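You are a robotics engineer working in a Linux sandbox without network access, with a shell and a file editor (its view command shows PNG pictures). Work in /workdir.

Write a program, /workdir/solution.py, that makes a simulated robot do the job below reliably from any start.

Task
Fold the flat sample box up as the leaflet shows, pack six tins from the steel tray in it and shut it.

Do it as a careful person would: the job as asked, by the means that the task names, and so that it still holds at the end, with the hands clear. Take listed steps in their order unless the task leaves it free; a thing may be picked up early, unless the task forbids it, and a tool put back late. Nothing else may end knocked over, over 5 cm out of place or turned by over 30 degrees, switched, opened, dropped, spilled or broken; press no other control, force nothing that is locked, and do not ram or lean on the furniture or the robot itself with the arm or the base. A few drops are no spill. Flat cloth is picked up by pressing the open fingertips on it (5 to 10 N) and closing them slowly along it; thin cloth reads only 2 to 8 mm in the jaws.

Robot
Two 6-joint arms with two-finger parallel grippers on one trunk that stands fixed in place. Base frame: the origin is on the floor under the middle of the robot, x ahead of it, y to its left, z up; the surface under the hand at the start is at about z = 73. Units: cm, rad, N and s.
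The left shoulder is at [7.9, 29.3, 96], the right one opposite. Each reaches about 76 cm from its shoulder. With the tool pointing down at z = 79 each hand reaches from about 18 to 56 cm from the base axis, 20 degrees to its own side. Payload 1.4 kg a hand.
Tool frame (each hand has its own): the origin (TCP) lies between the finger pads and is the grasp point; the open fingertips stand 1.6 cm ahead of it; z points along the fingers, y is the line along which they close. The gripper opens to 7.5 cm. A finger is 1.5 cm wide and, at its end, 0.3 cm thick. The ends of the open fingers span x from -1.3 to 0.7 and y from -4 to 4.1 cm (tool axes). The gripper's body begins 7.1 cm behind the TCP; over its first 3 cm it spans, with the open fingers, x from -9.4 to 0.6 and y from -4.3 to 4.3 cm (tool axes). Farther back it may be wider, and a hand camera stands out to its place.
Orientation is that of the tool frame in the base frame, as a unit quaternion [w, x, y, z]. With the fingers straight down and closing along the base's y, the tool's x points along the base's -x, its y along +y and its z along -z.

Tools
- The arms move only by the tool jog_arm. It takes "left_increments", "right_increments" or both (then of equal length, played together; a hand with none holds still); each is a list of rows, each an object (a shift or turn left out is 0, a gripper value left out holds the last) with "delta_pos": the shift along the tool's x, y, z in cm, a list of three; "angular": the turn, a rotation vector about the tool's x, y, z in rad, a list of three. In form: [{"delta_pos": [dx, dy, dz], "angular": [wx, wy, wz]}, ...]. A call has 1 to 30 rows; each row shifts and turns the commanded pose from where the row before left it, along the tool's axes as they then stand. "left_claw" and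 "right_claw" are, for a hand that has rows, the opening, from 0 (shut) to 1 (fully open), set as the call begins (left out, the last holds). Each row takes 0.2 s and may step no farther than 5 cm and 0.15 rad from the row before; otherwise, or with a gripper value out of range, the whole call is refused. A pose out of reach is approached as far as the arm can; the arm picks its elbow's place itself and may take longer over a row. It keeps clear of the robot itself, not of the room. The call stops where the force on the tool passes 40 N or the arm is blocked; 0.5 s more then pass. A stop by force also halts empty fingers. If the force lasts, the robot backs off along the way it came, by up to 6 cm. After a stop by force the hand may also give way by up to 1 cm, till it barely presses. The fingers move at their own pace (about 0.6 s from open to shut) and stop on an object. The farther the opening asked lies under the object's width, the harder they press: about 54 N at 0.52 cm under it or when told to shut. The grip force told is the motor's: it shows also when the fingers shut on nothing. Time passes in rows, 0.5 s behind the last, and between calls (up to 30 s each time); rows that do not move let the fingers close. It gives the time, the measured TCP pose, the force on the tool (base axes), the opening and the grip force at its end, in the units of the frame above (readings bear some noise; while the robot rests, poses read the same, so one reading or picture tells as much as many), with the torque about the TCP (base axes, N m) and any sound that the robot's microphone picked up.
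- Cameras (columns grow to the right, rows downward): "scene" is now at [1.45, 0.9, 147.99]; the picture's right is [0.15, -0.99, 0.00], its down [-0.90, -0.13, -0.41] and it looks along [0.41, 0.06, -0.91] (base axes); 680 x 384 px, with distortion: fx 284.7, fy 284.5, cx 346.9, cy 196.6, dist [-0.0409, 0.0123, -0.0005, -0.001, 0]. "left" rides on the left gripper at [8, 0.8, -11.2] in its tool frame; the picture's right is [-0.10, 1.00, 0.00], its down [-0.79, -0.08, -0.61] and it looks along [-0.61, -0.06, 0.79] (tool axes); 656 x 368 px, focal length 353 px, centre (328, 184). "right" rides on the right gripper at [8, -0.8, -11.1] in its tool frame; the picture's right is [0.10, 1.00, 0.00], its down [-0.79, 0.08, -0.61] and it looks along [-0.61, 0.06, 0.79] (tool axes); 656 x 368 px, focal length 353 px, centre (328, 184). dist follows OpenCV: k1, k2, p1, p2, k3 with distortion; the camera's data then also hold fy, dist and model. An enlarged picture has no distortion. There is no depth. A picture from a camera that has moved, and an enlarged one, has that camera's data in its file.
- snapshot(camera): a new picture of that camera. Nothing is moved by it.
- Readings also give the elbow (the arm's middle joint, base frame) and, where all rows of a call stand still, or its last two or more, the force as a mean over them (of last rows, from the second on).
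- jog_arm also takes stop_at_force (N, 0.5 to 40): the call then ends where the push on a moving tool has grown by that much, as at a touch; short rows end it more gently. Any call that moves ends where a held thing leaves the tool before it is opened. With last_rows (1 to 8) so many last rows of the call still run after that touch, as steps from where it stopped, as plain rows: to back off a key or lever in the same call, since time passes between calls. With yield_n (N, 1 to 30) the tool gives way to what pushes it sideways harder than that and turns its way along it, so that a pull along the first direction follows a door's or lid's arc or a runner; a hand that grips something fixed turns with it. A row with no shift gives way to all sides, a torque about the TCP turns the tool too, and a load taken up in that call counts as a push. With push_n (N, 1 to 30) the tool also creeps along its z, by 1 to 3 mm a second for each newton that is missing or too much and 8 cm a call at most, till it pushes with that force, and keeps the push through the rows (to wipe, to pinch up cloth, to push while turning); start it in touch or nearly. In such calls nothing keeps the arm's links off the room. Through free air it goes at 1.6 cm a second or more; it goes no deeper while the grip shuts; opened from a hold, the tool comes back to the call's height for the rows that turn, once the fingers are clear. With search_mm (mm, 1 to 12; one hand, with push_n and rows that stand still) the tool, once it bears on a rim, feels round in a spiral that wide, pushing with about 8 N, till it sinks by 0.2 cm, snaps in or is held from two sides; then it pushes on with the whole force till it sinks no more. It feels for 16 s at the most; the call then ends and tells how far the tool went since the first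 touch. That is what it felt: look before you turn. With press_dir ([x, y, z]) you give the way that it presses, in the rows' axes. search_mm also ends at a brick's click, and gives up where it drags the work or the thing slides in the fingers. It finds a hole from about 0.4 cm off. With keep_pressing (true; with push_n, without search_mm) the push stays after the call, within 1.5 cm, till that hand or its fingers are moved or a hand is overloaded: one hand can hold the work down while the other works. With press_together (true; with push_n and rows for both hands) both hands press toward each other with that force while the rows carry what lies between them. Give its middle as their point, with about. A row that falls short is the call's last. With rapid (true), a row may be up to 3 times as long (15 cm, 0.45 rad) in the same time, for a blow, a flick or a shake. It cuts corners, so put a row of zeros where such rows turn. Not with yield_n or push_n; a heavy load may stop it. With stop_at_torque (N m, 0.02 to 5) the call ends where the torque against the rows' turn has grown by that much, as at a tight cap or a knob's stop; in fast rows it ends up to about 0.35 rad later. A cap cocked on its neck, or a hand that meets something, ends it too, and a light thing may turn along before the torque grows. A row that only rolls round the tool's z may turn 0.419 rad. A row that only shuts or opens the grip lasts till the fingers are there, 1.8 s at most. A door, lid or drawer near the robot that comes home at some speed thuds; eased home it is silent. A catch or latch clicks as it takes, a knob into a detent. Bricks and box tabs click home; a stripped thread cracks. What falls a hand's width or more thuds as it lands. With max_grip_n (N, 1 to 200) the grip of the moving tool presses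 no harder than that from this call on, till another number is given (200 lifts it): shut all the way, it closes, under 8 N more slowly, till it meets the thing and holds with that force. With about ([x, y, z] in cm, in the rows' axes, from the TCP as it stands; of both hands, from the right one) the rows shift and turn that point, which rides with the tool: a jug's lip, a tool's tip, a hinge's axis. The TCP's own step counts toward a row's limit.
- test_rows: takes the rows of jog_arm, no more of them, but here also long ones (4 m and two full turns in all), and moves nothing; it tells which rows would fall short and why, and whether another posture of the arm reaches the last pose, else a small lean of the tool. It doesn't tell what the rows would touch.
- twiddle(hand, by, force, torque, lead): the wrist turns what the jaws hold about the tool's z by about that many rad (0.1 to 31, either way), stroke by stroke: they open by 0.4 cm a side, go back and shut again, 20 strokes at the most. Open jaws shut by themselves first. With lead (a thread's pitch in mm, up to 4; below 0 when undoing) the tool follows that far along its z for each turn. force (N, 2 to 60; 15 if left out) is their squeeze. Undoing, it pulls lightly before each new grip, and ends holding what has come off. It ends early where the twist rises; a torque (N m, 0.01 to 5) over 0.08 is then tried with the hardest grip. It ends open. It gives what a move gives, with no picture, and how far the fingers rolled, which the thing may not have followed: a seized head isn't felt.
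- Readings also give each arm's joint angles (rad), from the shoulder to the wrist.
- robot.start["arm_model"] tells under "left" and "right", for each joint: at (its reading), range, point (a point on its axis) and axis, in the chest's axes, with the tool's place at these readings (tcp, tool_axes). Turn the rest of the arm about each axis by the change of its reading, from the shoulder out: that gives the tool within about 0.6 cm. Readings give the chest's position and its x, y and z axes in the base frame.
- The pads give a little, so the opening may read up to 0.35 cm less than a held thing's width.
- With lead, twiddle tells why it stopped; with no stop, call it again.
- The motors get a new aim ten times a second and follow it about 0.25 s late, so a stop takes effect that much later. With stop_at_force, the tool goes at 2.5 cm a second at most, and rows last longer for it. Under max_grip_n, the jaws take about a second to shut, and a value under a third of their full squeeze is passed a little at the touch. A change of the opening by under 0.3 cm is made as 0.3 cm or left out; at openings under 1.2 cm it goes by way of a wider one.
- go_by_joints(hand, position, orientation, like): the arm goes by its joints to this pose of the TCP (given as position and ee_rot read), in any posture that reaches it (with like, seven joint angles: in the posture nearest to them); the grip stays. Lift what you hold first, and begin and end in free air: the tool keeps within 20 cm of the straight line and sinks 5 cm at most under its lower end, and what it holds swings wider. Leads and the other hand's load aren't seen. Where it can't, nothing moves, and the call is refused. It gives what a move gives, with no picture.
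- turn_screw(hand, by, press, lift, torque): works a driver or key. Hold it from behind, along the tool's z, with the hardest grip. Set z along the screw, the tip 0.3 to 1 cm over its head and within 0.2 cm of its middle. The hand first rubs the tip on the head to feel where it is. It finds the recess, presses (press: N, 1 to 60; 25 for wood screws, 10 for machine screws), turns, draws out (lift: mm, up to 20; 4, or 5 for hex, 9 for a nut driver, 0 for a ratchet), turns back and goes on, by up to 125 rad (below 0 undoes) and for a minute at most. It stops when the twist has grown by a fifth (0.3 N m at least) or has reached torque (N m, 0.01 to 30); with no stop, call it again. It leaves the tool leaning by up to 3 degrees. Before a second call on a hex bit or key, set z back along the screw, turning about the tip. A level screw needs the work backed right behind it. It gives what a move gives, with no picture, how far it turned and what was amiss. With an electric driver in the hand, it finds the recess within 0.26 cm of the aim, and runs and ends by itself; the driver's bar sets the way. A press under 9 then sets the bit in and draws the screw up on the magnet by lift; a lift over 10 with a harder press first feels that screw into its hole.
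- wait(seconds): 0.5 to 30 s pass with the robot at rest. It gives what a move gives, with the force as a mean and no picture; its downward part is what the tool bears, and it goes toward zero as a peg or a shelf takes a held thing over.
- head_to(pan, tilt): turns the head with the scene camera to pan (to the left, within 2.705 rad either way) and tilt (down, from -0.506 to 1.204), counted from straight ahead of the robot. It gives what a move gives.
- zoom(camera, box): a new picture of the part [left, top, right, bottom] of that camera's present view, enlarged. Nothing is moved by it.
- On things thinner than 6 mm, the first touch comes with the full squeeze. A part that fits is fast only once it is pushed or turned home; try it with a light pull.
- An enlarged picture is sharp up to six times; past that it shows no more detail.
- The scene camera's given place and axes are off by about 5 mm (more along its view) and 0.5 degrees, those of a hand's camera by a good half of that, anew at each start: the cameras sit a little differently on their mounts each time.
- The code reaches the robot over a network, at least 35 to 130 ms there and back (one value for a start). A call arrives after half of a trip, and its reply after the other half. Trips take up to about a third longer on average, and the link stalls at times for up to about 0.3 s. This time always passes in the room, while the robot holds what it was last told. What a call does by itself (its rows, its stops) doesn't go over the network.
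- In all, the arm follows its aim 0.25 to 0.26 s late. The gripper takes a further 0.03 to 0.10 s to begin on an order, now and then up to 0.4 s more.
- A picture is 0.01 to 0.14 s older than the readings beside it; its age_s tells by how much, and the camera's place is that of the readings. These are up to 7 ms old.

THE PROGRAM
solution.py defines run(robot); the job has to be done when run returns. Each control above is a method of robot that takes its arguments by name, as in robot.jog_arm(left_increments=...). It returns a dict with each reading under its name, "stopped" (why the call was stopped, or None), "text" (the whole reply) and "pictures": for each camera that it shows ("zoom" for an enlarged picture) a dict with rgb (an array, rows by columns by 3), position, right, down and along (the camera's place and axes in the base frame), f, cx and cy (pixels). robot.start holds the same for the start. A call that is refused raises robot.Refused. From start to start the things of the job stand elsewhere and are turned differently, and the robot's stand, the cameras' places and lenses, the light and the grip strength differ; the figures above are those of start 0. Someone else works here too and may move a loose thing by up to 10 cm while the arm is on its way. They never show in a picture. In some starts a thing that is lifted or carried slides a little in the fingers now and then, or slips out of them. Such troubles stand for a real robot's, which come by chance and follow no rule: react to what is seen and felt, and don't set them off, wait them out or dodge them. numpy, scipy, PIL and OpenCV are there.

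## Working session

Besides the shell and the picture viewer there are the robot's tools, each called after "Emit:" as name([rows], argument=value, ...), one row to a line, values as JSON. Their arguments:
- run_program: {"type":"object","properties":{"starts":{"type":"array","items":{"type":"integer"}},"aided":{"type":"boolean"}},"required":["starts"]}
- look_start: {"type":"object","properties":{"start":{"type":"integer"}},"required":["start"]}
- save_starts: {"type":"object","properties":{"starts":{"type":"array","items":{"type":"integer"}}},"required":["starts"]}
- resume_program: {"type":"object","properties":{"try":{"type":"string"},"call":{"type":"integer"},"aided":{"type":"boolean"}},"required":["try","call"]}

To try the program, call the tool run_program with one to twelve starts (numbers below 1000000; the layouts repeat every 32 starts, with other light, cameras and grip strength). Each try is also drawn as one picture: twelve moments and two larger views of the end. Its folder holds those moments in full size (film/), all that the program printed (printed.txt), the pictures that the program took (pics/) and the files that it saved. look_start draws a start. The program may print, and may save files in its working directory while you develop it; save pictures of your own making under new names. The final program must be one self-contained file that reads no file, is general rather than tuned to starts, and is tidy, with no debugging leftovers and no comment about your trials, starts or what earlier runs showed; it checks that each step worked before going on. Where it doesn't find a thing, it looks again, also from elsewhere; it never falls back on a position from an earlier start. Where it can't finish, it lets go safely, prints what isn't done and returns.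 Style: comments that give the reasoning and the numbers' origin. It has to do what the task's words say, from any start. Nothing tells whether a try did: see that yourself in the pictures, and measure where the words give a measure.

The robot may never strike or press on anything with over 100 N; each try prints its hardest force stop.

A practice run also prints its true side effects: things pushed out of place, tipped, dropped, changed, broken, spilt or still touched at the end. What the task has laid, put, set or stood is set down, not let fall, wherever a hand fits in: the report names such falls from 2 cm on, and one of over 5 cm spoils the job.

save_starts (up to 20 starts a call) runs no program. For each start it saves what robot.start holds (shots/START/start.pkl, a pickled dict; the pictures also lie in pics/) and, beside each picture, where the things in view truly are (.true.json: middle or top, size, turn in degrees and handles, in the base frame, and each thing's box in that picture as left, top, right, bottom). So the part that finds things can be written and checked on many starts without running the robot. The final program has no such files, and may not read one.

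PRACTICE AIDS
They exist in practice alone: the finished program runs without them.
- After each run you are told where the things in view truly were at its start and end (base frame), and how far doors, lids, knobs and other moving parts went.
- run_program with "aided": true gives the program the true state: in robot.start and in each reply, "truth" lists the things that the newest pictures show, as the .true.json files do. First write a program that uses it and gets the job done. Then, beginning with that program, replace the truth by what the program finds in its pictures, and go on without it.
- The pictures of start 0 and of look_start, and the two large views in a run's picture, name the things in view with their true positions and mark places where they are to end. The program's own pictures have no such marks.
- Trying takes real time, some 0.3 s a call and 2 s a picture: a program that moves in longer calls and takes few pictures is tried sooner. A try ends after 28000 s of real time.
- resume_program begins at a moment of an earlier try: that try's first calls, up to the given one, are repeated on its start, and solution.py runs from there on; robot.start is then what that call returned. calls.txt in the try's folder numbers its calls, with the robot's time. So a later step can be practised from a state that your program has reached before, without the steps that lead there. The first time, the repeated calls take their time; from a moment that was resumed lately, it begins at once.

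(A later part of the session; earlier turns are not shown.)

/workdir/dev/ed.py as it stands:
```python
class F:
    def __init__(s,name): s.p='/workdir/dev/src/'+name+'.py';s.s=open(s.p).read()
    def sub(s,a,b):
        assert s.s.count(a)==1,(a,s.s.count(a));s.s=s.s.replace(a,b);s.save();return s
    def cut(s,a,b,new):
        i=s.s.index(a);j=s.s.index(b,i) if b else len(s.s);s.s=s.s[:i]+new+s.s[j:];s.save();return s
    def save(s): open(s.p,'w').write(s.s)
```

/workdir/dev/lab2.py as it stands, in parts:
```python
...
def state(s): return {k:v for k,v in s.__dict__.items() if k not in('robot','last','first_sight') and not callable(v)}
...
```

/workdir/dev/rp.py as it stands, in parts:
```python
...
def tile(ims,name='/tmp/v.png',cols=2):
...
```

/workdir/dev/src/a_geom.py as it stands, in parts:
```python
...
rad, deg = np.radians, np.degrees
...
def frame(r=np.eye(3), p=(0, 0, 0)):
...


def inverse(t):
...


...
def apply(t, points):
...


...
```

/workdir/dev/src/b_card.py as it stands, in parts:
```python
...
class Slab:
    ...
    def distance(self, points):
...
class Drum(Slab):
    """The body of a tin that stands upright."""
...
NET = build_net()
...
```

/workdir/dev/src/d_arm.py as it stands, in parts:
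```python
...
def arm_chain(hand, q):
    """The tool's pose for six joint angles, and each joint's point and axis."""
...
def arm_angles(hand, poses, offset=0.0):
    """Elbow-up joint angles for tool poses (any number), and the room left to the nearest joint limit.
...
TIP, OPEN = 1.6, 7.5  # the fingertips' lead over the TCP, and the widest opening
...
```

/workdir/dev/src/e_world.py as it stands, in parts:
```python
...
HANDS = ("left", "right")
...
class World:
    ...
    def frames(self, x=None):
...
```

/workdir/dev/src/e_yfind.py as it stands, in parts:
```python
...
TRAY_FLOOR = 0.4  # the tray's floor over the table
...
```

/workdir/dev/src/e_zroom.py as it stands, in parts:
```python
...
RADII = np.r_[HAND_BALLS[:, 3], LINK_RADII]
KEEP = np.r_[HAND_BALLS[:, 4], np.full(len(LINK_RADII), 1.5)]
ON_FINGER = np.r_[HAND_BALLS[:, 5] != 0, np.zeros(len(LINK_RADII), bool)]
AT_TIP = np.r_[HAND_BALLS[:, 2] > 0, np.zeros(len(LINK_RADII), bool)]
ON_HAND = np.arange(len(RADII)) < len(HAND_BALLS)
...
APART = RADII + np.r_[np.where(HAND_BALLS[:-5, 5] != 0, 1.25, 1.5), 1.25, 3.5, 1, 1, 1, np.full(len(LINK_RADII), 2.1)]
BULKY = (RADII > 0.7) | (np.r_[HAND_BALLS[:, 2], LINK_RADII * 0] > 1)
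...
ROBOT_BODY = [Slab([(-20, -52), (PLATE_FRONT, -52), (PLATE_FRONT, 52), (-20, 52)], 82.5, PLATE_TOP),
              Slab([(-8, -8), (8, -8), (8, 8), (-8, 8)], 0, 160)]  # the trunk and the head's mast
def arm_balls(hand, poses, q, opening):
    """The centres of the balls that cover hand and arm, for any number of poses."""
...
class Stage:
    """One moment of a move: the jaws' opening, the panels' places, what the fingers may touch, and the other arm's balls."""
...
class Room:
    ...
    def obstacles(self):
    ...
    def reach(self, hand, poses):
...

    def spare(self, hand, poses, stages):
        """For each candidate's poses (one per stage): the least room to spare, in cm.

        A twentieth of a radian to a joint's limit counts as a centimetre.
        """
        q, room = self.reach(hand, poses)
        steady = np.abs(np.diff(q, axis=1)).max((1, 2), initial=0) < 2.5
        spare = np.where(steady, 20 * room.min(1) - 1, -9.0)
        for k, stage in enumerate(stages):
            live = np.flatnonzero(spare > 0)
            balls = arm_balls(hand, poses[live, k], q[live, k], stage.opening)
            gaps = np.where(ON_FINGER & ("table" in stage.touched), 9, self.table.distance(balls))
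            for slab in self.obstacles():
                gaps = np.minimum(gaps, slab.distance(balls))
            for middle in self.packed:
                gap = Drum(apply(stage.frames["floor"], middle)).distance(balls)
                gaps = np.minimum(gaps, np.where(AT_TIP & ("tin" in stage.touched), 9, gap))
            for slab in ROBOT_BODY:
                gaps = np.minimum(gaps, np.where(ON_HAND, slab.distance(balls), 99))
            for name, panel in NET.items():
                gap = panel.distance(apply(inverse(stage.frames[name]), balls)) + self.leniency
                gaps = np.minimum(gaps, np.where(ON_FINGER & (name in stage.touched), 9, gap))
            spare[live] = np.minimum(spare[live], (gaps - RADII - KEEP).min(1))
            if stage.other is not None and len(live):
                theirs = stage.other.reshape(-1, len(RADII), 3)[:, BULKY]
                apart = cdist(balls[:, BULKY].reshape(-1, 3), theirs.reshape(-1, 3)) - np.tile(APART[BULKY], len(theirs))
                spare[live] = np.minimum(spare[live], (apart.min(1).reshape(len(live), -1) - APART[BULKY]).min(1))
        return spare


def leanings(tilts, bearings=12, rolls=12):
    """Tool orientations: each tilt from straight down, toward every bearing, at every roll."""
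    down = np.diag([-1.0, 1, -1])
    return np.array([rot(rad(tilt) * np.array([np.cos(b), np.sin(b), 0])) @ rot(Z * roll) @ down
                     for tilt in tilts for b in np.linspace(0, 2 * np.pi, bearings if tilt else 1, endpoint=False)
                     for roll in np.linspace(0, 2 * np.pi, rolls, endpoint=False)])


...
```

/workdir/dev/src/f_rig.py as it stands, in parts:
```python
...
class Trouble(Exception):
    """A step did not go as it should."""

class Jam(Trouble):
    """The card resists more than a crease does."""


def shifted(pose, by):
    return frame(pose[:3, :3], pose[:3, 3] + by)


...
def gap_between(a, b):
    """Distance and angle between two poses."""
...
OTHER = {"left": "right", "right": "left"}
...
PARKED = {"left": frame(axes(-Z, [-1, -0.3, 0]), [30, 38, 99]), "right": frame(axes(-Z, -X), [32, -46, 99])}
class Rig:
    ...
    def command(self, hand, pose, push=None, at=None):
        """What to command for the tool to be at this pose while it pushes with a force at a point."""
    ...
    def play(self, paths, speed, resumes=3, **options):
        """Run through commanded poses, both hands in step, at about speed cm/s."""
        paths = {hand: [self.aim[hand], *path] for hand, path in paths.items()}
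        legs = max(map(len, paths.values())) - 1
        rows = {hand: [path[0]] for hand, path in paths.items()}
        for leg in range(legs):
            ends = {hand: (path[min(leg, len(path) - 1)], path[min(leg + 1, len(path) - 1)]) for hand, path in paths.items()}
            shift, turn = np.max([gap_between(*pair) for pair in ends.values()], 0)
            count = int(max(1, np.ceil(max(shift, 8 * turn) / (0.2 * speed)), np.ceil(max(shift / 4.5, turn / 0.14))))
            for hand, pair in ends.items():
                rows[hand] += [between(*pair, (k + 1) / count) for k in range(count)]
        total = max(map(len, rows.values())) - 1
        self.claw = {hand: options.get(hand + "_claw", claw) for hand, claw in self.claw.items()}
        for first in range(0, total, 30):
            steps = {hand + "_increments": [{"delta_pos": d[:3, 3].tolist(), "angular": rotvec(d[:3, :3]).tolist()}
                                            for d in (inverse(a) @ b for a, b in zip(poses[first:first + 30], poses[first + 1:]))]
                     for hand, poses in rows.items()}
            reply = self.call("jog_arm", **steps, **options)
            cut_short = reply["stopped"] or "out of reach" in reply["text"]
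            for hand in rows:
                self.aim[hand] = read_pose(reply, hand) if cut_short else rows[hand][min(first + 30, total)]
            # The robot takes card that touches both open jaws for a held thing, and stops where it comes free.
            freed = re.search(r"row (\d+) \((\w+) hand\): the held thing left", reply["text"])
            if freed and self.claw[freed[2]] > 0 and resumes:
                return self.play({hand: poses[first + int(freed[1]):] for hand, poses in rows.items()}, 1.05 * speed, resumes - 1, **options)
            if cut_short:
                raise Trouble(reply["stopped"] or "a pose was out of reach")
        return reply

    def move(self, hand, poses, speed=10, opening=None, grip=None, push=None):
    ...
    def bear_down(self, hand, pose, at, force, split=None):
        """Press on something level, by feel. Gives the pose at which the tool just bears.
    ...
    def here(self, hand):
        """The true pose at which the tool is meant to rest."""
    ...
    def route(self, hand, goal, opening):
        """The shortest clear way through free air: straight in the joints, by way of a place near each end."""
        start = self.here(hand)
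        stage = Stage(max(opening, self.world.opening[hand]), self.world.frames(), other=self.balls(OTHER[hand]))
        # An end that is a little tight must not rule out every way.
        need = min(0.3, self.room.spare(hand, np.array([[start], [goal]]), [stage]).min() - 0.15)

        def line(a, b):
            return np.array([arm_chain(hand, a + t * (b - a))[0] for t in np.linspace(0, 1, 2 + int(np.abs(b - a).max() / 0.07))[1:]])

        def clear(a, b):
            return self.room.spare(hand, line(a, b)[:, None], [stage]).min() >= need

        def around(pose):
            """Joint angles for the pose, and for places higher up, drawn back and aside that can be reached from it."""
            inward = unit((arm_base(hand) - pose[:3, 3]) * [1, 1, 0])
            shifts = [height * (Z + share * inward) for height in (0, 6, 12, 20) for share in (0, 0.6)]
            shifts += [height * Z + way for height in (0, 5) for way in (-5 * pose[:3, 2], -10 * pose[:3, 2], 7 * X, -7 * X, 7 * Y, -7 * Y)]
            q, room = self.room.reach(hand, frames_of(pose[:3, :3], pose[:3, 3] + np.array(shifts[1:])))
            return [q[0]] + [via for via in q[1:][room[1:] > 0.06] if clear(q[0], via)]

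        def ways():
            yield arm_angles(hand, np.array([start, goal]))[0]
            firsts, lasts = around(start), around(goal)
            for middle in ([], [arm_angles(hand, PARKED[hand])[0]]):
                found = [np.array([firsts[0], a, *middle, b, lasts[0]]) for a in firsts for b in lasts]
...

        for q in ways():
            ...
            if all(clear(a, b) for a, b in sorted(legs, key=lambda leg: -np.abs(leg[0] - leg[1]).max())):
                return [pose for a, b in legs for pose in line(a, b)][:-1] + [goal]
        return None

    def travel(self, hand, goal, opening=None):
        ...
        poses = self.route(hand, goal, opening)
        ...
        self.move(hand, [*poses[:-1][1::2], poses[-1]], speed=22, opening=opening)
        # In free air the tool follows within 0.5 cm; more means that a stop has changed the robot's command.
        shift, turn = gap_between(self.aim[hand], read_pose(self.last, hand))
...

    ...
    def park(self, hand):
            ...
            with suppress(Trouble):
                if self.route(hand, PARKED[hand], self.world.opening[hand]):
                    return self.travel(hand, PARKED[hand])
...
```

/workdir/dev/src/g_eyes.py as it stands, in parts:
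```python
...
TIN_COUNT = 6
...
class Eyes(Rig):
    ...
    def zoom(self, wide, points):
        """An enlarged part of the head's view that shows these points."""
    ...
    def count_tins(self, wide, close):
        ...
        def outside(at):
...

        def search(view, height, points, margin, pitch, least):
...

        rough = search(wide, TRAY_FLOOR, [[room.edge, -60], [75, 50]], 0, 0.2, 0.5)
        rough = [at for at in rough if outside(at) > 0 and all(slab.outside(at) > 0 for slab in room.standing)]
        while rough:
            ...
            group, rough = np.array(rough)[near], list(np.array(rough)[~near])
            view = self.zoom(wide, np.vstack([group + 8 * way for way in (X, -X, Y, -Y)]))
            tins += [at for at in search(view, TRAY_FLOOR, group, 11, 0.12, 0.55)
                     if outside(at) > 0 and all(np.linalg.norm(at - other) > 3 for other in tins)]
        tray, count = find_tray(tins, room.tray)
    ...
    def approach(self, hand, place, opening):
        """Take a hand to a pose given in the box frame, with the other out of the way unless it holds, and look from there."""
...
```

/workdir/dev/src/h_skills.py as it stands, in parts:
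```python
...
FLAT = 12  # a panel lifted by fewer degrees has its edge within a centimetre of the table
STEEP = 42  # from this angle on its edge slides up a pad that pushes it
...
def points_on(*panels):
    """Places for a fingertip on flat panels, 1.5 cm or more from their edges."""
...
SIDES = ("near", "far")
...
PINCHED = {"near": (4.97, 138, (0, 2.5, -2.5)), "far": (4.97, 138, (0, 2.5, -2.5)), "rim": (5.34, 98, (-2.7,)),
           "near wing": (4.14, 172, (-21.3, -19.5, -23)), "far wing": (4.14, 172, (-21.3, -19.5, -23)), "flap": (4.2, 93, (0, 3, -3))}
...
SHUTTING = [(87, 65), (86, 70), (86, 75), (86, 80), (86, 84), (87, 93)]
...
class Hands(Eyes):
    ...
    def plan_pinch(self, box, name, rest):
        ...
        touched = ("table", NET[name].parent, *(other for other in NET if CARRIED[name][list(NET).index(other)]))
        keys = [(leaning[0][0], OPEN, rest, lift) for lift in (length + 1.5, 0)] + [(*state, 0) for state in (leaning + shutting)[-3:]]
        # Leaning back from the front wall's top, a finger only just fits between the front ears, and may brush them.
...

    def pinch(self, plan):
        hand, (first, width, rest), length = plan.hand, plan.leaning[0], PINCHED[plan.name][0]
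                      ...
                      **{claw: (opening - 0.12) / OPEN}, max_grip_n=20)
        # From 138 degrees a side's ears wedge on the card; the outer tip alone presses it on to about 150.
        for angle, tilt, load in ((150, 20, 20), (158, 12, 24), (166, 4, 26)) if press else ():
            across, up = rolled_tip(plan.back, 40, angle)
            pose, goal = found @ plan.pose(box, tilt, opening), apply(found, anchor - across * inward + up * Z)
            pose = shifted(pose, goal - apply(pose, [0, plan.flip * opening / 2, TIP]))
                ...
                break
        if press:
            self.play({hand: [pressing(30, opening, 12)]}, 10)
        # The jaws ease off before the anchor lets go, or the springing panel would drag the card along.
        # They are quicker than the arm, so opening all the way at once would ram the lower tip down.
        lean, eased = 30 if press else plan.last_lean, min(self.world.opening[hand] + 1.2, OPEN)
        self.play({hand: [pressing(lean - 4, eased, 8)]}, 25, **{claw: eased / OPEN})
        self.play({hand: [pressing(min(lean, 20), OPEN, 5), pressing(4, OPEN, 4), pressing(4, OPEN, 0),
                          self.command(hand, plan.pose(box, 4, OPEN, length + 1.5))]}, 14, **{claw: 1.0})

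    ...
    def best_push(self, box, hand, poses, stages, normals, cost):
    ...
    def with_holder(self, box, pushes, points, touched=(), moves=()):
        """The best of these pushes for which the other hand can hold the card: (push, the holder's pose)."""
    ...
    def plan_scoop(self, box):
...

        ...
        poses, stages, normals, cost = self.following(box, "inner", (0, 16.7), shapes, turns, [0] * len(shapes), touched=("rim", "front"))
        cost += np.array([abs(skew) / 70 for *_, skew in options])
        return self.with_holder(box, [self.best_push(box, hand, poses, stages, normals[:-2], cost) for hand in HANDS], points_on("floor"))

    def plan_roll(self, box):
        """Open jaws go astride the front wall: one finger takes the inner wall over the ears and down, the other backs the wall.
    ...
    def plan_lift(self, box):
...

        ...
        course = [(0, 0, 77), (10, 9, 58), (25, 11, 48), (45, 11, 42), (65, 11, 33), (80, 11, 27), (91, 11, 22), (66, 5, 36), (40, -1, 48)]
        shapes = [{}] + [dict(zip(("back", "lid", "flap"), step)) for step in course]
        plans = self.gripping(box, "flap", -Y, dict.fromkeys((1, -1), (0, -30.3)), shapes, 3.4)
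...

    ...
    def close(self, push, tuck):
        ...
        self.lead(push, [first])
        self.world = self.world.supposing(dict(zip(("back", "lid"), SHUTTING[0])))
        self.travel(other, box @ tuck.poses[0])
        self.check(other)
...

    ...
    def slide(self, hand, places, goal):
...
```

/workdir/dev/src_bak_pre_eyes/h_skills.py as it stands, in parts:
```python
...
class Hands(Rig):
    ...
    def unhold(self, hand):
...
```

```bash
cd /workdir; cp -r dev/src dev/src_bak_065; cat > dev/t.py <<'E'
exec(open('/workdir/dev/ed.py').read())
F('e_zroom').cut('    def spare(self, hand, poses, stages):','def leanings','''    def clearance(self, hand, poses, q, stage):
        """The least room to spare round the arm at each of these poses, in cm."""
        balls = arm_balls(hand, poses, q, stage.opening)
        gaps = np.where(ON_FINGER & ("table" in stage.touched), 9, self.table.distance(balls))
        for slab in self.obstacles():
            gaps = np.minimum(gaps, slab.distance(balls))
        for middle in self.packed:
            gap = Drum(apply(stage.frames["floor"], middle)).distance(balls)
            gaps = np.minimum(gaps, np.where(AT_TIP & ("tin" in stage.touched), 9, gap))
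        for slab in ROBOT_BODY:
            gaps = np.minimum(gaps, np.where(ON_HAND, slab.distance(balls), 99))
        for name, panel in NET.items():
            gap = panel.distance(apply(inverse(stage.frames[name]), balls)) + self.leniency
            gaps = np.minimum(gaps, np.where(ON_FINGER & (name in stage.touched), 9, gap))
        least = (gaps - RADII - KEEP).min(1)
        if stage.other is not None and len(poses):
            theirs = stage.other.reshape(-1, len(RADII), 3)[:, BULKY]
            apart = cdist(balls[:, BULKY].reshape(-1, 3), theirs.reshape(-1, 3)) - np.tile(APART[BULKY], len(theirs))
            least = np.minimum(least, (apart.min(1).reshape(len(poses), -1) - APART[BULKY]).min(1))
        return least

    def spare(self, hand, poses, stages):
        """For each candidate's poses (one per stage): the least room to spare, in cm.

        A twentieth of a radian to a joint's limit counts as a centimetre.
        """
        q, room = self.reach(hand, poses)
        steady = np.abs(np.diff(q, axis=1)).max((1, 2), initial=0) < 2.5
        spare = np.where(steady, 20 * room.min(1) - 1, -9.0)
        for k, stage in enumerate(stages):
            live = np.flatnonzero(spare > 0)
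            spare[live] = np.minimum(spare[live], self.clearance(hand, poses[live, k], q[live, k], stage))
        return spare


''')
f=F('f_rig')
f.cut('        start = self.here(hand)\n        stage = Stage(max','        def around','''        ends = np.array([self.here(hand), goal])
        stage = Stage(opening, self.world.frames(), other=self.balls(OTHER[hand]))
        tight = self.room.clearance(hand, ends, arm_angles(hand, ends)[0], stage)

        def line(a, b, pitch):
            """Poses so many radians apart, and the room round each."""
            q = np.linspace(a, b, 2 + int(np.abs(b - a).max() / pitch))[1:]
            poses = np.array([arm_chain(hand, angles)[0] for angles in q])
            return poses, self.room.clearance(hand, poses, q, stage)

        def clear(a, b):
            # A quick test, then one so fine that no fingertip slips through a panel. Close to a tight end the way may be tight too.
            return all(np.all(room >= (tight - 0.15 + 0.12 * cdist(poses[:, :3, 3], ends[:, :3, 3])).min(1).clip(None, 0.3))
                       for poses, room in (line(a, b, pitch) for pitch in (0.1, 0.025)))

''')
f.cut('            yield arm_angles(hand, np.array([start, goal]))[0]','            for middle','''            yield arm_angles(hand, ends)[0]
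            firsts, lasts = map(around, ends)
''')
f.cut('                return [pose for a, b in legs','        # In free air the tool','''                return [step for a, b in legs for step in zip(*line(a, b, 0.025))]
        return None

    def travel(self, hand, goal, opening=None):
        opening = self.world.opening[hand] if opening is None else opening
        way = self.route(hand, goal, opening)
        if way is None:
            raise Trouble(f"no clear way for the {hand} hand")
        # The arm cuts corners by up to half a row, so the rows are short where there is little room.
        rows = [self.here(hand)]
        for pose, room in way[:-1]:
            shift, turn = gap_between(rows[-1], pose)
            if max(shift, 30 * turn) > np.clip(1 + room, 1.5, 3.2):
                rows.append(pose)
        self.move(hand, [*rows[1:], goal], speed=22, opening=opening)
''')
f.sub('"""The shortest clear way through free air: straight in the joints, by way of a place near each end."""','"""The shortest clear way, as poses with the room round each: straight in the joints, by way of a place near each end."""')
f.sub('if self.route(hand, PARKED[hand], self.world.opening[hand]):','if self.route(hand, PARKED[hand], self.world.opening[hand]) is not None:')

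f=F('g_eyes')
f.sub('''        rough = search(wide, TRAY_FLOOR, [[room.edge, -60], [75, 50]], 0, 0.2, 0.5)
''','''        rough = search(wide, TRAY_FLOOR, [[room.edge, -60], [75, 50]], 0, 0.2, 0.5)
''')
f.cut('            view = self.zoom(wide, np.vstack([group','                     if outside(at) > 0 and all(np','''            # The wide view may miss some; the tins on the tray stand up to 15 cm apart.
            margin = 8 if len(group) + len(room.packed) >= TIN_COUNT else 16
            view = self.zoom(wide, np.vstack([group + margin * way for way in (X, -X, Y, -Y)]))
            tins += [at for at in search(view, TRAY_FLOOR, group, margin + 3, 0.12, 0.55)
''')
E
python3 dev/t.py; sed -n '/def route/,/def unhold/p' dev/src/f_rig.py
```

```text
    def route(self, hand, goal, opening):
        """The shortest clear way, as poses with the room round each: straight in the joints, by way of a place near each end."""
        ends = np.array([self.here(hand), goal])
        stage = Stage(opening, self.world.frames(), other=self.balls(OTHER[hand]))
        tight = self.room.clearance(hand, ends, arm_angles(hand, ends)[0], stage)

        def line(a, b, pitch):
            """Poses so many radians apart, and the room round each."""
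            q = np.linspace(a, b, 2 + int(np.abs(b - a).max() / pitch))[1:]
            poses = np.array([arm_chain(hand, angles)[0] for angles in q])
            return poses, self.room.clearance(hand, poses, q, stage)

        def clear(a, b):
            # A quick test, then one so fine that no fingertip slips through a panel. Close to a tight end the way may be tight too.
            return all(np.all(room >= (tight - 0.15 + 0.12 * cdist(poses[:, :3, 3], ends[:, :3, 3])).min(1).clip(None, 0.3))
                       for poses, room in (line(a, b, pitch) for pitch in (0.1, 0.025)))

        def around(pose):
            """Joint angles for the pose, and for places higher up, drawn back and aside that can be reached from it."""
            inward = unit((arm_base(hand) - pose[:3, 3]) * [1, 1, 0])
            shifts = [height * (Z + share * inward) for height in (0, 6, 12, 20) for share in (0, 0.6)]
            shifts += [height * Z + way for height in (0, 5) for way in (-5 * pose[:3, 2], -10 * pose[:3, 2], 7 * X, -7 * X, 7 * Y, -7 * Y)]
            q, room = self.room.reach(hand, frames_of(pose[:3, :3], pose[:3, 3] + np.array(shifts[1:])))
            return [q[0]] + [via for via in q[1:][room[1:] > 0.06] if clear(q[0], via)]

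        def ways():
            yield arm_angles(hand, ends)[0]
            firsts, lasts = map(around, ends)
            for middle in ([], [arm_angles(hand, PARKED[hand])[0]]):
                found = [np.array([firsts[0], a, *middle, b, lasts[0]]) for a in firsts for b in lasts]
                yield from sorted(found, key=lambda q: np.linalg.norm(np.diff(q, axis=0), axis=1).sum())[::1 + len(found) // 150]

        for q in ways():
            legs = [(a, b) for a, b in zip(q, q[1:]) if np.any(a != b)]
            if all(clear(a, b) for a, b in sorted(legs, key=lambda leg: -np.abs(leg[0] - leg[1]).max())):
                return [step for a, b in legs for step in zip(*line(a, b, 0.025))]
        return None

    def travel(self, hand, goal, opening=None):
        opening = self.world.opening[hand] if opening is None else opening
        way = self.route(hand, goal, opening)
        if way is None:
            raise Trouble(f"no clear way for the {hand} hand")
        # The arm cuts corners by up to half a row, so the rows are short where there is little room.
        rows = [self.here(hand)]
        for pose, room in way[:-1]:
            shift, turn = gap_between(rows[-1], pose)
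            if max(shift, 30 * turn) > np.clip(1 + room, 1.5, 3.2):
                rows.append(pose)
        self.move(hand, [*rows[1:], goal], speed=22, opening=opening)
        # In free air the tool follows within 0.5 cm; more means that a stop has changed the robot's command.
        shift, turn = gap_between(self.aim[hand], read_pose(self.last, hand))
        if shift > 0.7 or turn > 0.03:
            self.aim[hand] = read_pose(self.last, hand)
            self.move(hand, goal)

    def unhold(self, hand):
```

```bash
cd /workdir; cat > dev/t.py <<'E'
exec(open('/workdir/dev/ed.py').read())
f=F('f_rig')
f.cut('''        opening = self.world.opening[hand] if opening is None else opening
        way =''','        for pose, room in way[:-1]','''        present = self.world.opening[hand]
        way = self.route(hand, goal, present if opening is None else opening)
        if way is None:
            raise Trouble(f"no clear way for the {hand} hand")
        rows = [self.here(hand)] * (3 if opening is not None and opening < present - 1 else 1)  # the jaws narrow first
        # The arm cuts corners by up to half a row, so the rows are short where there is little room.
''')
f.sub("speed=22, opening=opening)","speed=22, opening=opening, grip=None if opening is None else 200)")
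f.sub('''class Jam(Trouble):
    """The card resists more than a crease does."""
''','''class Jam(Trouble):
    """The card resists more than a crease does."""


class Overload(Trouble):
    """The robot has stopped because the force on a tool read over 40 N."""
''')
f.sub('''                raise Trouble(reply["stopped"] or "a pose was out of reach")''','''                reason = reply["stopped"] or "a pose was out of reach"
                raise (Overload if "force on the tool" in reason else Trouble)(reason)''')

f=F('h_skills')
f.sub("[(*state, 0) for state in (leaning + shutting)[-3:]]","[(*state, 0) for state in (leaning + shutting)[-max(3, len(shutting) + 1):]]")
f.cut('    def pinch(self, plan):','        # From 138 degrees','''    def pinch(self, plan, relief):
        """Carry out a fold in the jaws, pressing by so many newtons less than usual."""
        hand, (first, width, rest), length = plan.hand, plan.leaning[0], PINCHED[plan.name][0]
        claw, press = hand + "_claw", plan.name in SIDES and plan.top > 130
        hover = length * np.sin(rad(rest)) + 1.5
        self.unhold(OTHER[hand])
        self.approach(hand, plan.pose(np.eye(4), first, OPEN, hover), OPEN)
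        box = self.world.box()
        anchor, start = plan.anchor(box), plan.pose(box, first, OPEN)
        # The anchor holds by friction, about half of its load; a flat edge needs the most squeeze.
        force, squeeze = (26 if plan.name == "flap" else 22, 16) if rest < FLAT else (25, 9) if rest < STEEP else (22, 12)
        self.move(hand, [shifted(start, hover * Z), shifted(start, 0.6 * Z)], speed=7)
        inward = -box[:3, :3] @ NET[plan.name].outward
        # As the jaws first meet the edge, the load's reading leaps by up to 15 N; that must stay under the robot's stop at 40.
        light = (force if rest < FLAT else 20) - relief
        found = self.bear_down(hand, start, anchor, light, (inward, 2.0) if rest < FLAT else None) @ inverse(start)

        def pressing(lean, opening, load, beside=0.0):
            return self.command(hand, found @ plan.pose(box, lean, opening), -load * Z, anchor - beside * inward)

        def bear(states, load, opening, grip, beside=0.0):
            """Go through leans and openings. The softness of the joints is only roughly known, so a load felt too high is cut."""
            nonlocal relief
            self.play({hand: [pressing(*state[:2], load - relief, beside) for state in states]}, 7, **{claw: opening / OPEN}, max_grip_n=grip)
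            relief += np.clip(self.force(hand)[2] - max(load, 26), 0, 3)

        # The first touch passes the limit of force for a moment, so the opening is limited too, or the anchor would slide.
        narrowest = max(plan.back + 0.5, plan.leaning[-1][1] - 2.5)
        if rest < STEEP:
            for opening in (OPEN - 0.42, width - (0.9 if rest < FLAT else 0.45)):
                bear([(first, width - 0.2)] * 2, light + relief, opening, squeeze if rest < FLAT else 5)
        else:
            bear([(first, narrowest)] * 2, force, narrowest, squeeze)
        for states in (plan.leaning[1:],) if rest < STEEP else (plan.leaning[1:3], plan.leaning[3:]):
            bear(states, force, narrowest, squeeze)
        for lean, opening, angle in plan.shutting:
            bear([(lean, opening)] * 2, 24 if angle < 135 else 28, opening - 0.12, 20, 0.5)
''')
f.sub('''        if press:
            self.play({hand: [pressing(30, opening, 12)]}, 10)
        # The jaws ease off before the anchor lets go, or the springing panel would drag the card along.
        # They are quicker than the arm, so opening all the way at once would ram the lower tip down.
        lean, eased = 30 if press else plan.last_lean, min(self.world.opening[hand] + 1.2, OPEN)
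''','''        # The jaws ease off before the anchor lets go, or the springing panel would drag the card along.
        # They are quicker than the arm, so opening under the full load, or all the way at once, would ram the lower tip down.
        lean, eased = 30 if press else plan.last_lean, min(self.world.opening[hand] + 1.2, OPEN)
        if press or self.force(hand)[2] > 22:
            self.play({hand: [pressing(lean, self.world.opening[hand], 12 if press else 16)]}, 10)
''')
f.sub("pose, goal = found @ plan.pose(box, tilt, opening), apply(found, anchor - across * inward + up * Z)","pose, goal = found @ plan.pose(box, tilt, opening), apply(found, anchor - across * inward + up * Z)")

# scoop: slide under the edge first
f.sub('''        cost += np.array([abs(skew) / 70 for *_, skew in options])
        return self.with_holder(box, [self.best_push(box, hand, poses, stages, normals[:-2], cost) for hand in HANDS], points_on("floor"))''',
'''        cost += np.array([abs(skew) / 70 for *_, skew in options])
        # The edge is little over a centimetre up, so the tips go in along the table before they rise.
        poses, stages = np.insert(poses, 2, frame(p=-1.5 * box[:3, 1]) @ poses[:, 1], 1), [*stages[:2], *stages[1:]]
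        return self.with_holder(box, [self.best_push(box, hand, poses, stages, normals[:1] + normals[:-2], cost) for hand in HANDS], points_on("floor"))''')
f.sub("dict(zip((\"back\", \"lid\"), SHUTTING[0])))\n        self.travel","{\"back\": 89, \"lid\": 59})  # the wings' roots hold it a little short\n        self.travel")
f.sub('''        shapes = [{}] + [dict(zip(("back", "lid", "flap"), step)) for step in course]''','''        shapes = [{}] + [dict(zip(("back", "lid", "flap"), step)) for step in course if step[0] > min(self.angle("back"), 30) - 8]''')
E
python3 dev/t.py; sed -n '/    def pinch(self/,/def plan_hold/p' dev/src/h_skills.py | tail -24
```

```text
        else:
            bear([(first, narrowest)] * 2, force, narrowest, squeeze)
        for states in (plan.leaning[1:],) if rest < STEEP else (plan.leaning[1:3], plan.leaning[3:]):
            bear(states, force, narrowest, squeeze)
        for lean, opening, angle in plan.shutting:
            bear([(lean, opening)] * 2, 24 if angle < 135 else 28, opening - 0.12, 20, 0.5)
        # From 138 degrees a side's ears wedge on the card; the outer tip alone presses it on to about 150.
        for angle, tilt, load in ((150, 20, 20), (158, 12, 24), (166, 4, 26)) if press else ():
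            across, up = rolled_tip(plan.back, 40, angle)
            pose, goal = found @ plan.pose(box, tilt, opening), apply(found, anchor - across * inward + up * Z)
            pose = shifted(pose, goal - apply(pose, [0, plan.flip * opening / 2, TIP]))
            self.play({hand: [self.command(hand, pose, load * (0.15 * inward - Z), goal)] * 2}, 5)
            if self.force(hand)[2] > 30:
                break
        # The jaws ease off before the anchor lets go, or the springing panel would drag the card along.
        # They are quicker than the arm, so opening under the full load, or all the way at once, would ram the lower tip down.
        lean, eased = 30 if press else plan.last_lean, min(self.world.opening[hand] + 1.2, OPEN)
        if press or self.force(hand)[2] > 22:
            self.play({hand: [pressing(lean, self.world.opening[hand], 12 if press else 16)]}, 10)
        self.play({hand: [pressing(lean - 4, eased, 8)]}, 25, **{claw: eased / OPEN})
        self.play({hand: [pressing(min(lean, 20), OPEN, 5), pressing(4, OPEN, 4), pressing(4, OPEN, 0),
                          self.command(hand, plan.pose(box, 4, OPEN, length + 1.5))]}, 14, **{claw: 1.0})

    def plan_hold(self, box, hand, points, stages, touched=(), moves=()):
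```

```bash
cd /workdir && wc -l dev/src/*.py && cat dev/mk.sh && cat dev/src/j_job.py
```

```text
    63 dev/src/a_geom.py
   117 dev/src/b_card.py
   144 dev/src/c_view.py
   104 dev/src/d_arm.py
   236 dev/src/e_world.py
   116 dev/src/e_yfind.py
   176 dev/src/e_zroom.py
   252 dev/src/f_rig.py
   197 dev/src/g_eyes.py
   648 dev/src/h_skills.py
   166 dev/src/i_tins.py
   197 dev/src/j_job.py
  2416 total
#!/bin/bash
# dev build: dev/mk.sh [extra files]; final: dev/mk.sh final
cd /workdir
if [ "$1" = final ]; then cat dev/src/*.py > solution.py; else cat dev/src/*.py dev/lab2.py $(for e in "$@"; do echo dev/$e.py; done) > solution.py; fi
python3 -c "import ast;ast.parse(open('solution.py').read())"; python3 -m pyflakes solution.py 2>/dev/null | head


# ---------------------------------------------------------------- the job
class Unfinished(Exception):
    """A step could not be done, so those after it can't be either."""


LOCKED = {"front": 89.5, "rim": 85, "inner": 94.5, **SQUARE}  # the double wall holds the front ears, and they the sides
SHUT = {"back": 88, "lid": 93, "flap": 87}  # the lid's top then lies level on the walls


class Job(Packer):
    def __init__(self, robot):
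        super().__init__(robot)
        self.top_bent, self.tab_presses = False, 0

    def pursue(self, what, attempt, measure, wanted, least, tries):
        """Attempt a step till the measure of it is as wanted. The least will do, if one more attempt doesn't better it."""
        spare = 1
        for _ in range(tries):
            if measure() >= wanted or measure() >= least and not spare:
                return
            try:
                enough = measure() >= least
                attempt()
                spare -= enough
            except Trouble as trouble:
                print(f"While {what}: {trouble}.")
                self.recover()
        if measure() < least:
            raise Unfinished(what)

    def recover(self):
        """Let go of everything and look afresh."""
        for _ in range(3):
            with suppress(Trouble):
                self.let_go()
                for hand in list(self.carrying):
                    self.put_down(hand)
                return self.survey()
        raise Unfinished("finding the box")

    def begin(self):
        self.play({hand: [self.command(hand, PARKED[hand])] for hand in HANDS}, 20)
        self.survey()

    def fold_in_jaws(self, name):
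        parts = ("rim", "inner") if name == "rim" else (name,)
        plan = self.arrange(lambda box: self.plan_pinch(box, name, self.angle(*parts)))
        top = plan.top
        if name == "rim":  # two creases in a row spring back twice as far
            self.expect({"rim": 0.75 * rest_after(top - YIELD), "inner": 0.25 * rest_after(top - YIELD)})
        elif name in SIDES and top > 130:  # pressed home, which bends its ears back a little
            self.expect({name: 82, f"{name} front ear": -8, f"{name} back ear": -8})
        else:
            self.expect({name: rest_after(top)})
        self.pinch(plan)
        self.look(plan.hand)

    def raise_side(self, name):
        # A side stands after three goes, from these angles; the box is first put where all can be reached.
        if self.angle(name) < FLAT:
            for _ in range(2):
                if not self.shift_box(lambda box: all(self.plan_pinch(box, name, rest) for rest in (0, 17, 36)), settle=True):
                    break
        self.fold_in_jaws(name)

    def fold_ear(self, name):
        turn, place = self.arrange(lambda box: self.plan_ear(box, name, 165))
        self.hold(OTHER[turn.hand], place, 18)
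        self.expect({name: 80, NET[name].parent: 84})
        self.turn(turn)
        self.look(turn.hand)

    def front_progress(self):
        """0: the front wall is flat; 1: its end is lifted; 2: it leans; 3: its top is bent over; 4: it is doubled."""
        front, bend = self.angle("front"), self.angle("rim", "inner")
        if front > 80 and bend > 160:
            return 4
        if front > 20 and self.top_bent:
            return 3
        return 2 if front > 28 else 1 if bend > 14.5 else 0

    def scoop_front(self):
        push, place = self.arrange(self.plan_scoop)
        self.hold(OTHER[push.hand], place, 22)
        self.expect({"front": 42, "rim": self.angle("rim") + 3, "inner": self.angle("inner") + 2})
        poses = self.push(push)
        self.move(push.hand, [*poses[-2:], shifted(poses[-1], 3 * Z + self.world.box()[:3, 1])])
        self.look(push.hand)

    def bend_front(self):
        turn = self.arrange(lambda box: self.plan_bend(box, 119))
        self.unhold(OTHER[turn.hand])
        bent = front_shape(42, 57)
        self.expect(bent)
        self.turn(turn, 200)
        # From above, a bend looks much like a steeper wall. That the grip held to the end tells more.
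        self.shapes, self.top_bent = [bent], True
        self.look(turn.hand)

    def roll_front(self):
        push, place = self.arrange(self.plan_roll)
        self.hold(OTHER[push.hand], place, 22)
        self.shapes = [{"front": 90, "rim": 74, "inner": 105, **SQUARE}, front_shape(52, 115), front_shape(50, 85), {}]
        self.roll(push)
        self.look_at_front(push.hand)

    def look_at_front(self, hand):
        """Once both tabs have clicked, the wall's shape is known better than a picture tells it."""
        if self.clicks >= 2:
            self.world, self.shapes = self.world.locking(LOCKED), [{}]
        self.look(hand)

    def double_front(self):
        (lambda: self.fold_in_jaws("rim"), self.scoop_front, self.bend_front, self.roll_front)[self.front_progress()]()

    def seat_tabs(self):
        """Press on the wall's top till both tabs have clicked: in the middle first, then over each tab."""
        point = np.array([[(0, 5.3, -5.3)[self.tab_presses % 3], 7.25, WALL_HEIGHT + 0.1]])
        hand, place = self.arrange(lambda box: self.plan_press(box, point, DOUBLE_WALL))
        self.expect({"front": 89, "rim": 87, "inner": 92})
        self.press(hand, place, (10, 18, 26, 33))
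        self.tab_presses += 1
        self.look_at_front(hand)

    def flatten_ear(self, name):
        push, place = self.arrange(lambda box: self.plan_flatten(box, name))
        self.hold(OTHER[push.hand], place, 14)
        self.expect({name: 93})
        poses = self.push(push)
        self.move(push.hand, [*poses[-3:], shifted(poses[-1], 5 * Z)], speed=8)
        self.look(push.hand)

    def lid_progress(self):
        """0: the back wall lies flat; 1: it leans; 2: the lid is ajar with its flap inside; 3: it is shut."""
        slope = self.angle("back", "lid")
        if self.angle("flap") > 70 and slope > 160:
            return 3 if slope > 175 else 2
        return int(self.angle("back") > 25)

    def lift_lid(self):
        turn, place = self.arrange(self.plan_lift)
        self.hold(OTHER[turn.hand], place, 20)
        self.expect({"back": 37, "lid": 0, "flap": self.angle("flap")})
        self.turn(turn)

    def close_lid(self):
        push, place, tuck = self.arrange(self.plan_close)
        self.hold(tuck.hand, place, 16)
        flap = self.angle("flap")
        self.expect(SHUT, {"back": 87, "lid": 80, "flap": 85}, {"back": 87, "lid": 88, "flap": flap}, {"back": 50, "lid": 53, "flap": flap})
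        self.close(push, tuck)

    def press_lid(self):
        points = apply(self.folded(np.eye(4))["lid"], [[u, FLAP_V + 2, 0] for u in (0, 3, -3)])
        hand, place = self.arrange(lambda box: self.plan_press(box, points, ("lid", "flap")))
        self.expect(SHUT)
        self.press(hand, place, (10, 14))

    def shut_lid(self):
        (self.lift_lid, self.close_lid, self.press_lid)[self.lid_progress()]()
        self.survey()

    def steps(self):
        """The job in the leaflet's order: what is being done, the attempt, its measure, the wanted and least measure, the tries."""
        def by_angle(what, attempt, name, *rest):
            return what, lambda: attempt(name), lambda: self.angle(name), *rest

        ears = [f"{side} {end} ear" for end in ("back", "front") for side in ("far", "near")]
        return [("finding the box", self.begin, lambda: bool(self.first_sight), 1, 1, 2),
                *(by_angle(f"raising the {name} side", self.raise_side, name, 76, 66, 11) for name in SIDES),
                *(by_angle(f"folding the {name} in", self.fold_ear, name, 70, 60, 5) for name in ears),
                ("doubling the front wall", self.double_front, self.front_progress, 4, 4, 14),
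                ("locking the tabs", self.seat_tabs, lambda: self.tab_presses >= (1 if self.clicks >= 2 else 3), 1, 1, 6),
                # Wings and flap can only be creased against the table, so before the back wall rises.
                *(by_angle(f"folding the {name} in", self.fold_in_jaws, name, 86, 80, 10) for name in ("far wing", "near wing")),
                by_angle("folding the flap in", self.fold_in_jaws, "flap", 42, 36, 8),
                *(by_angle(f"pressing the {name} home", self.flatten_ear, name, 87, 80, 4) for name in ears[:2]),
                ("packing the tins", self.pack, lambda: len(self.room.packed), TIN_COUNT, TIN_COUNT, 8),
                ("shutting the lid", self.shut_lid, self.lid_progress, 3, 3, 9)]


def run(robot):
    job = Job(robot)
    steps = job.steps()
    try:
        while steps:
            job.pursue(*steps[0])
            steps.pop(0)
        print("The box is folded, holds six tins and is shut.")
    except Unfinished as step:
        print(f"Failed at {step}. Not done: " + "; ".join(what for what, *_ in steps) + ".")
        job.let_go()
    for hand in HANDS:
        with suppress(Trouble):
            job.park(hand)
```

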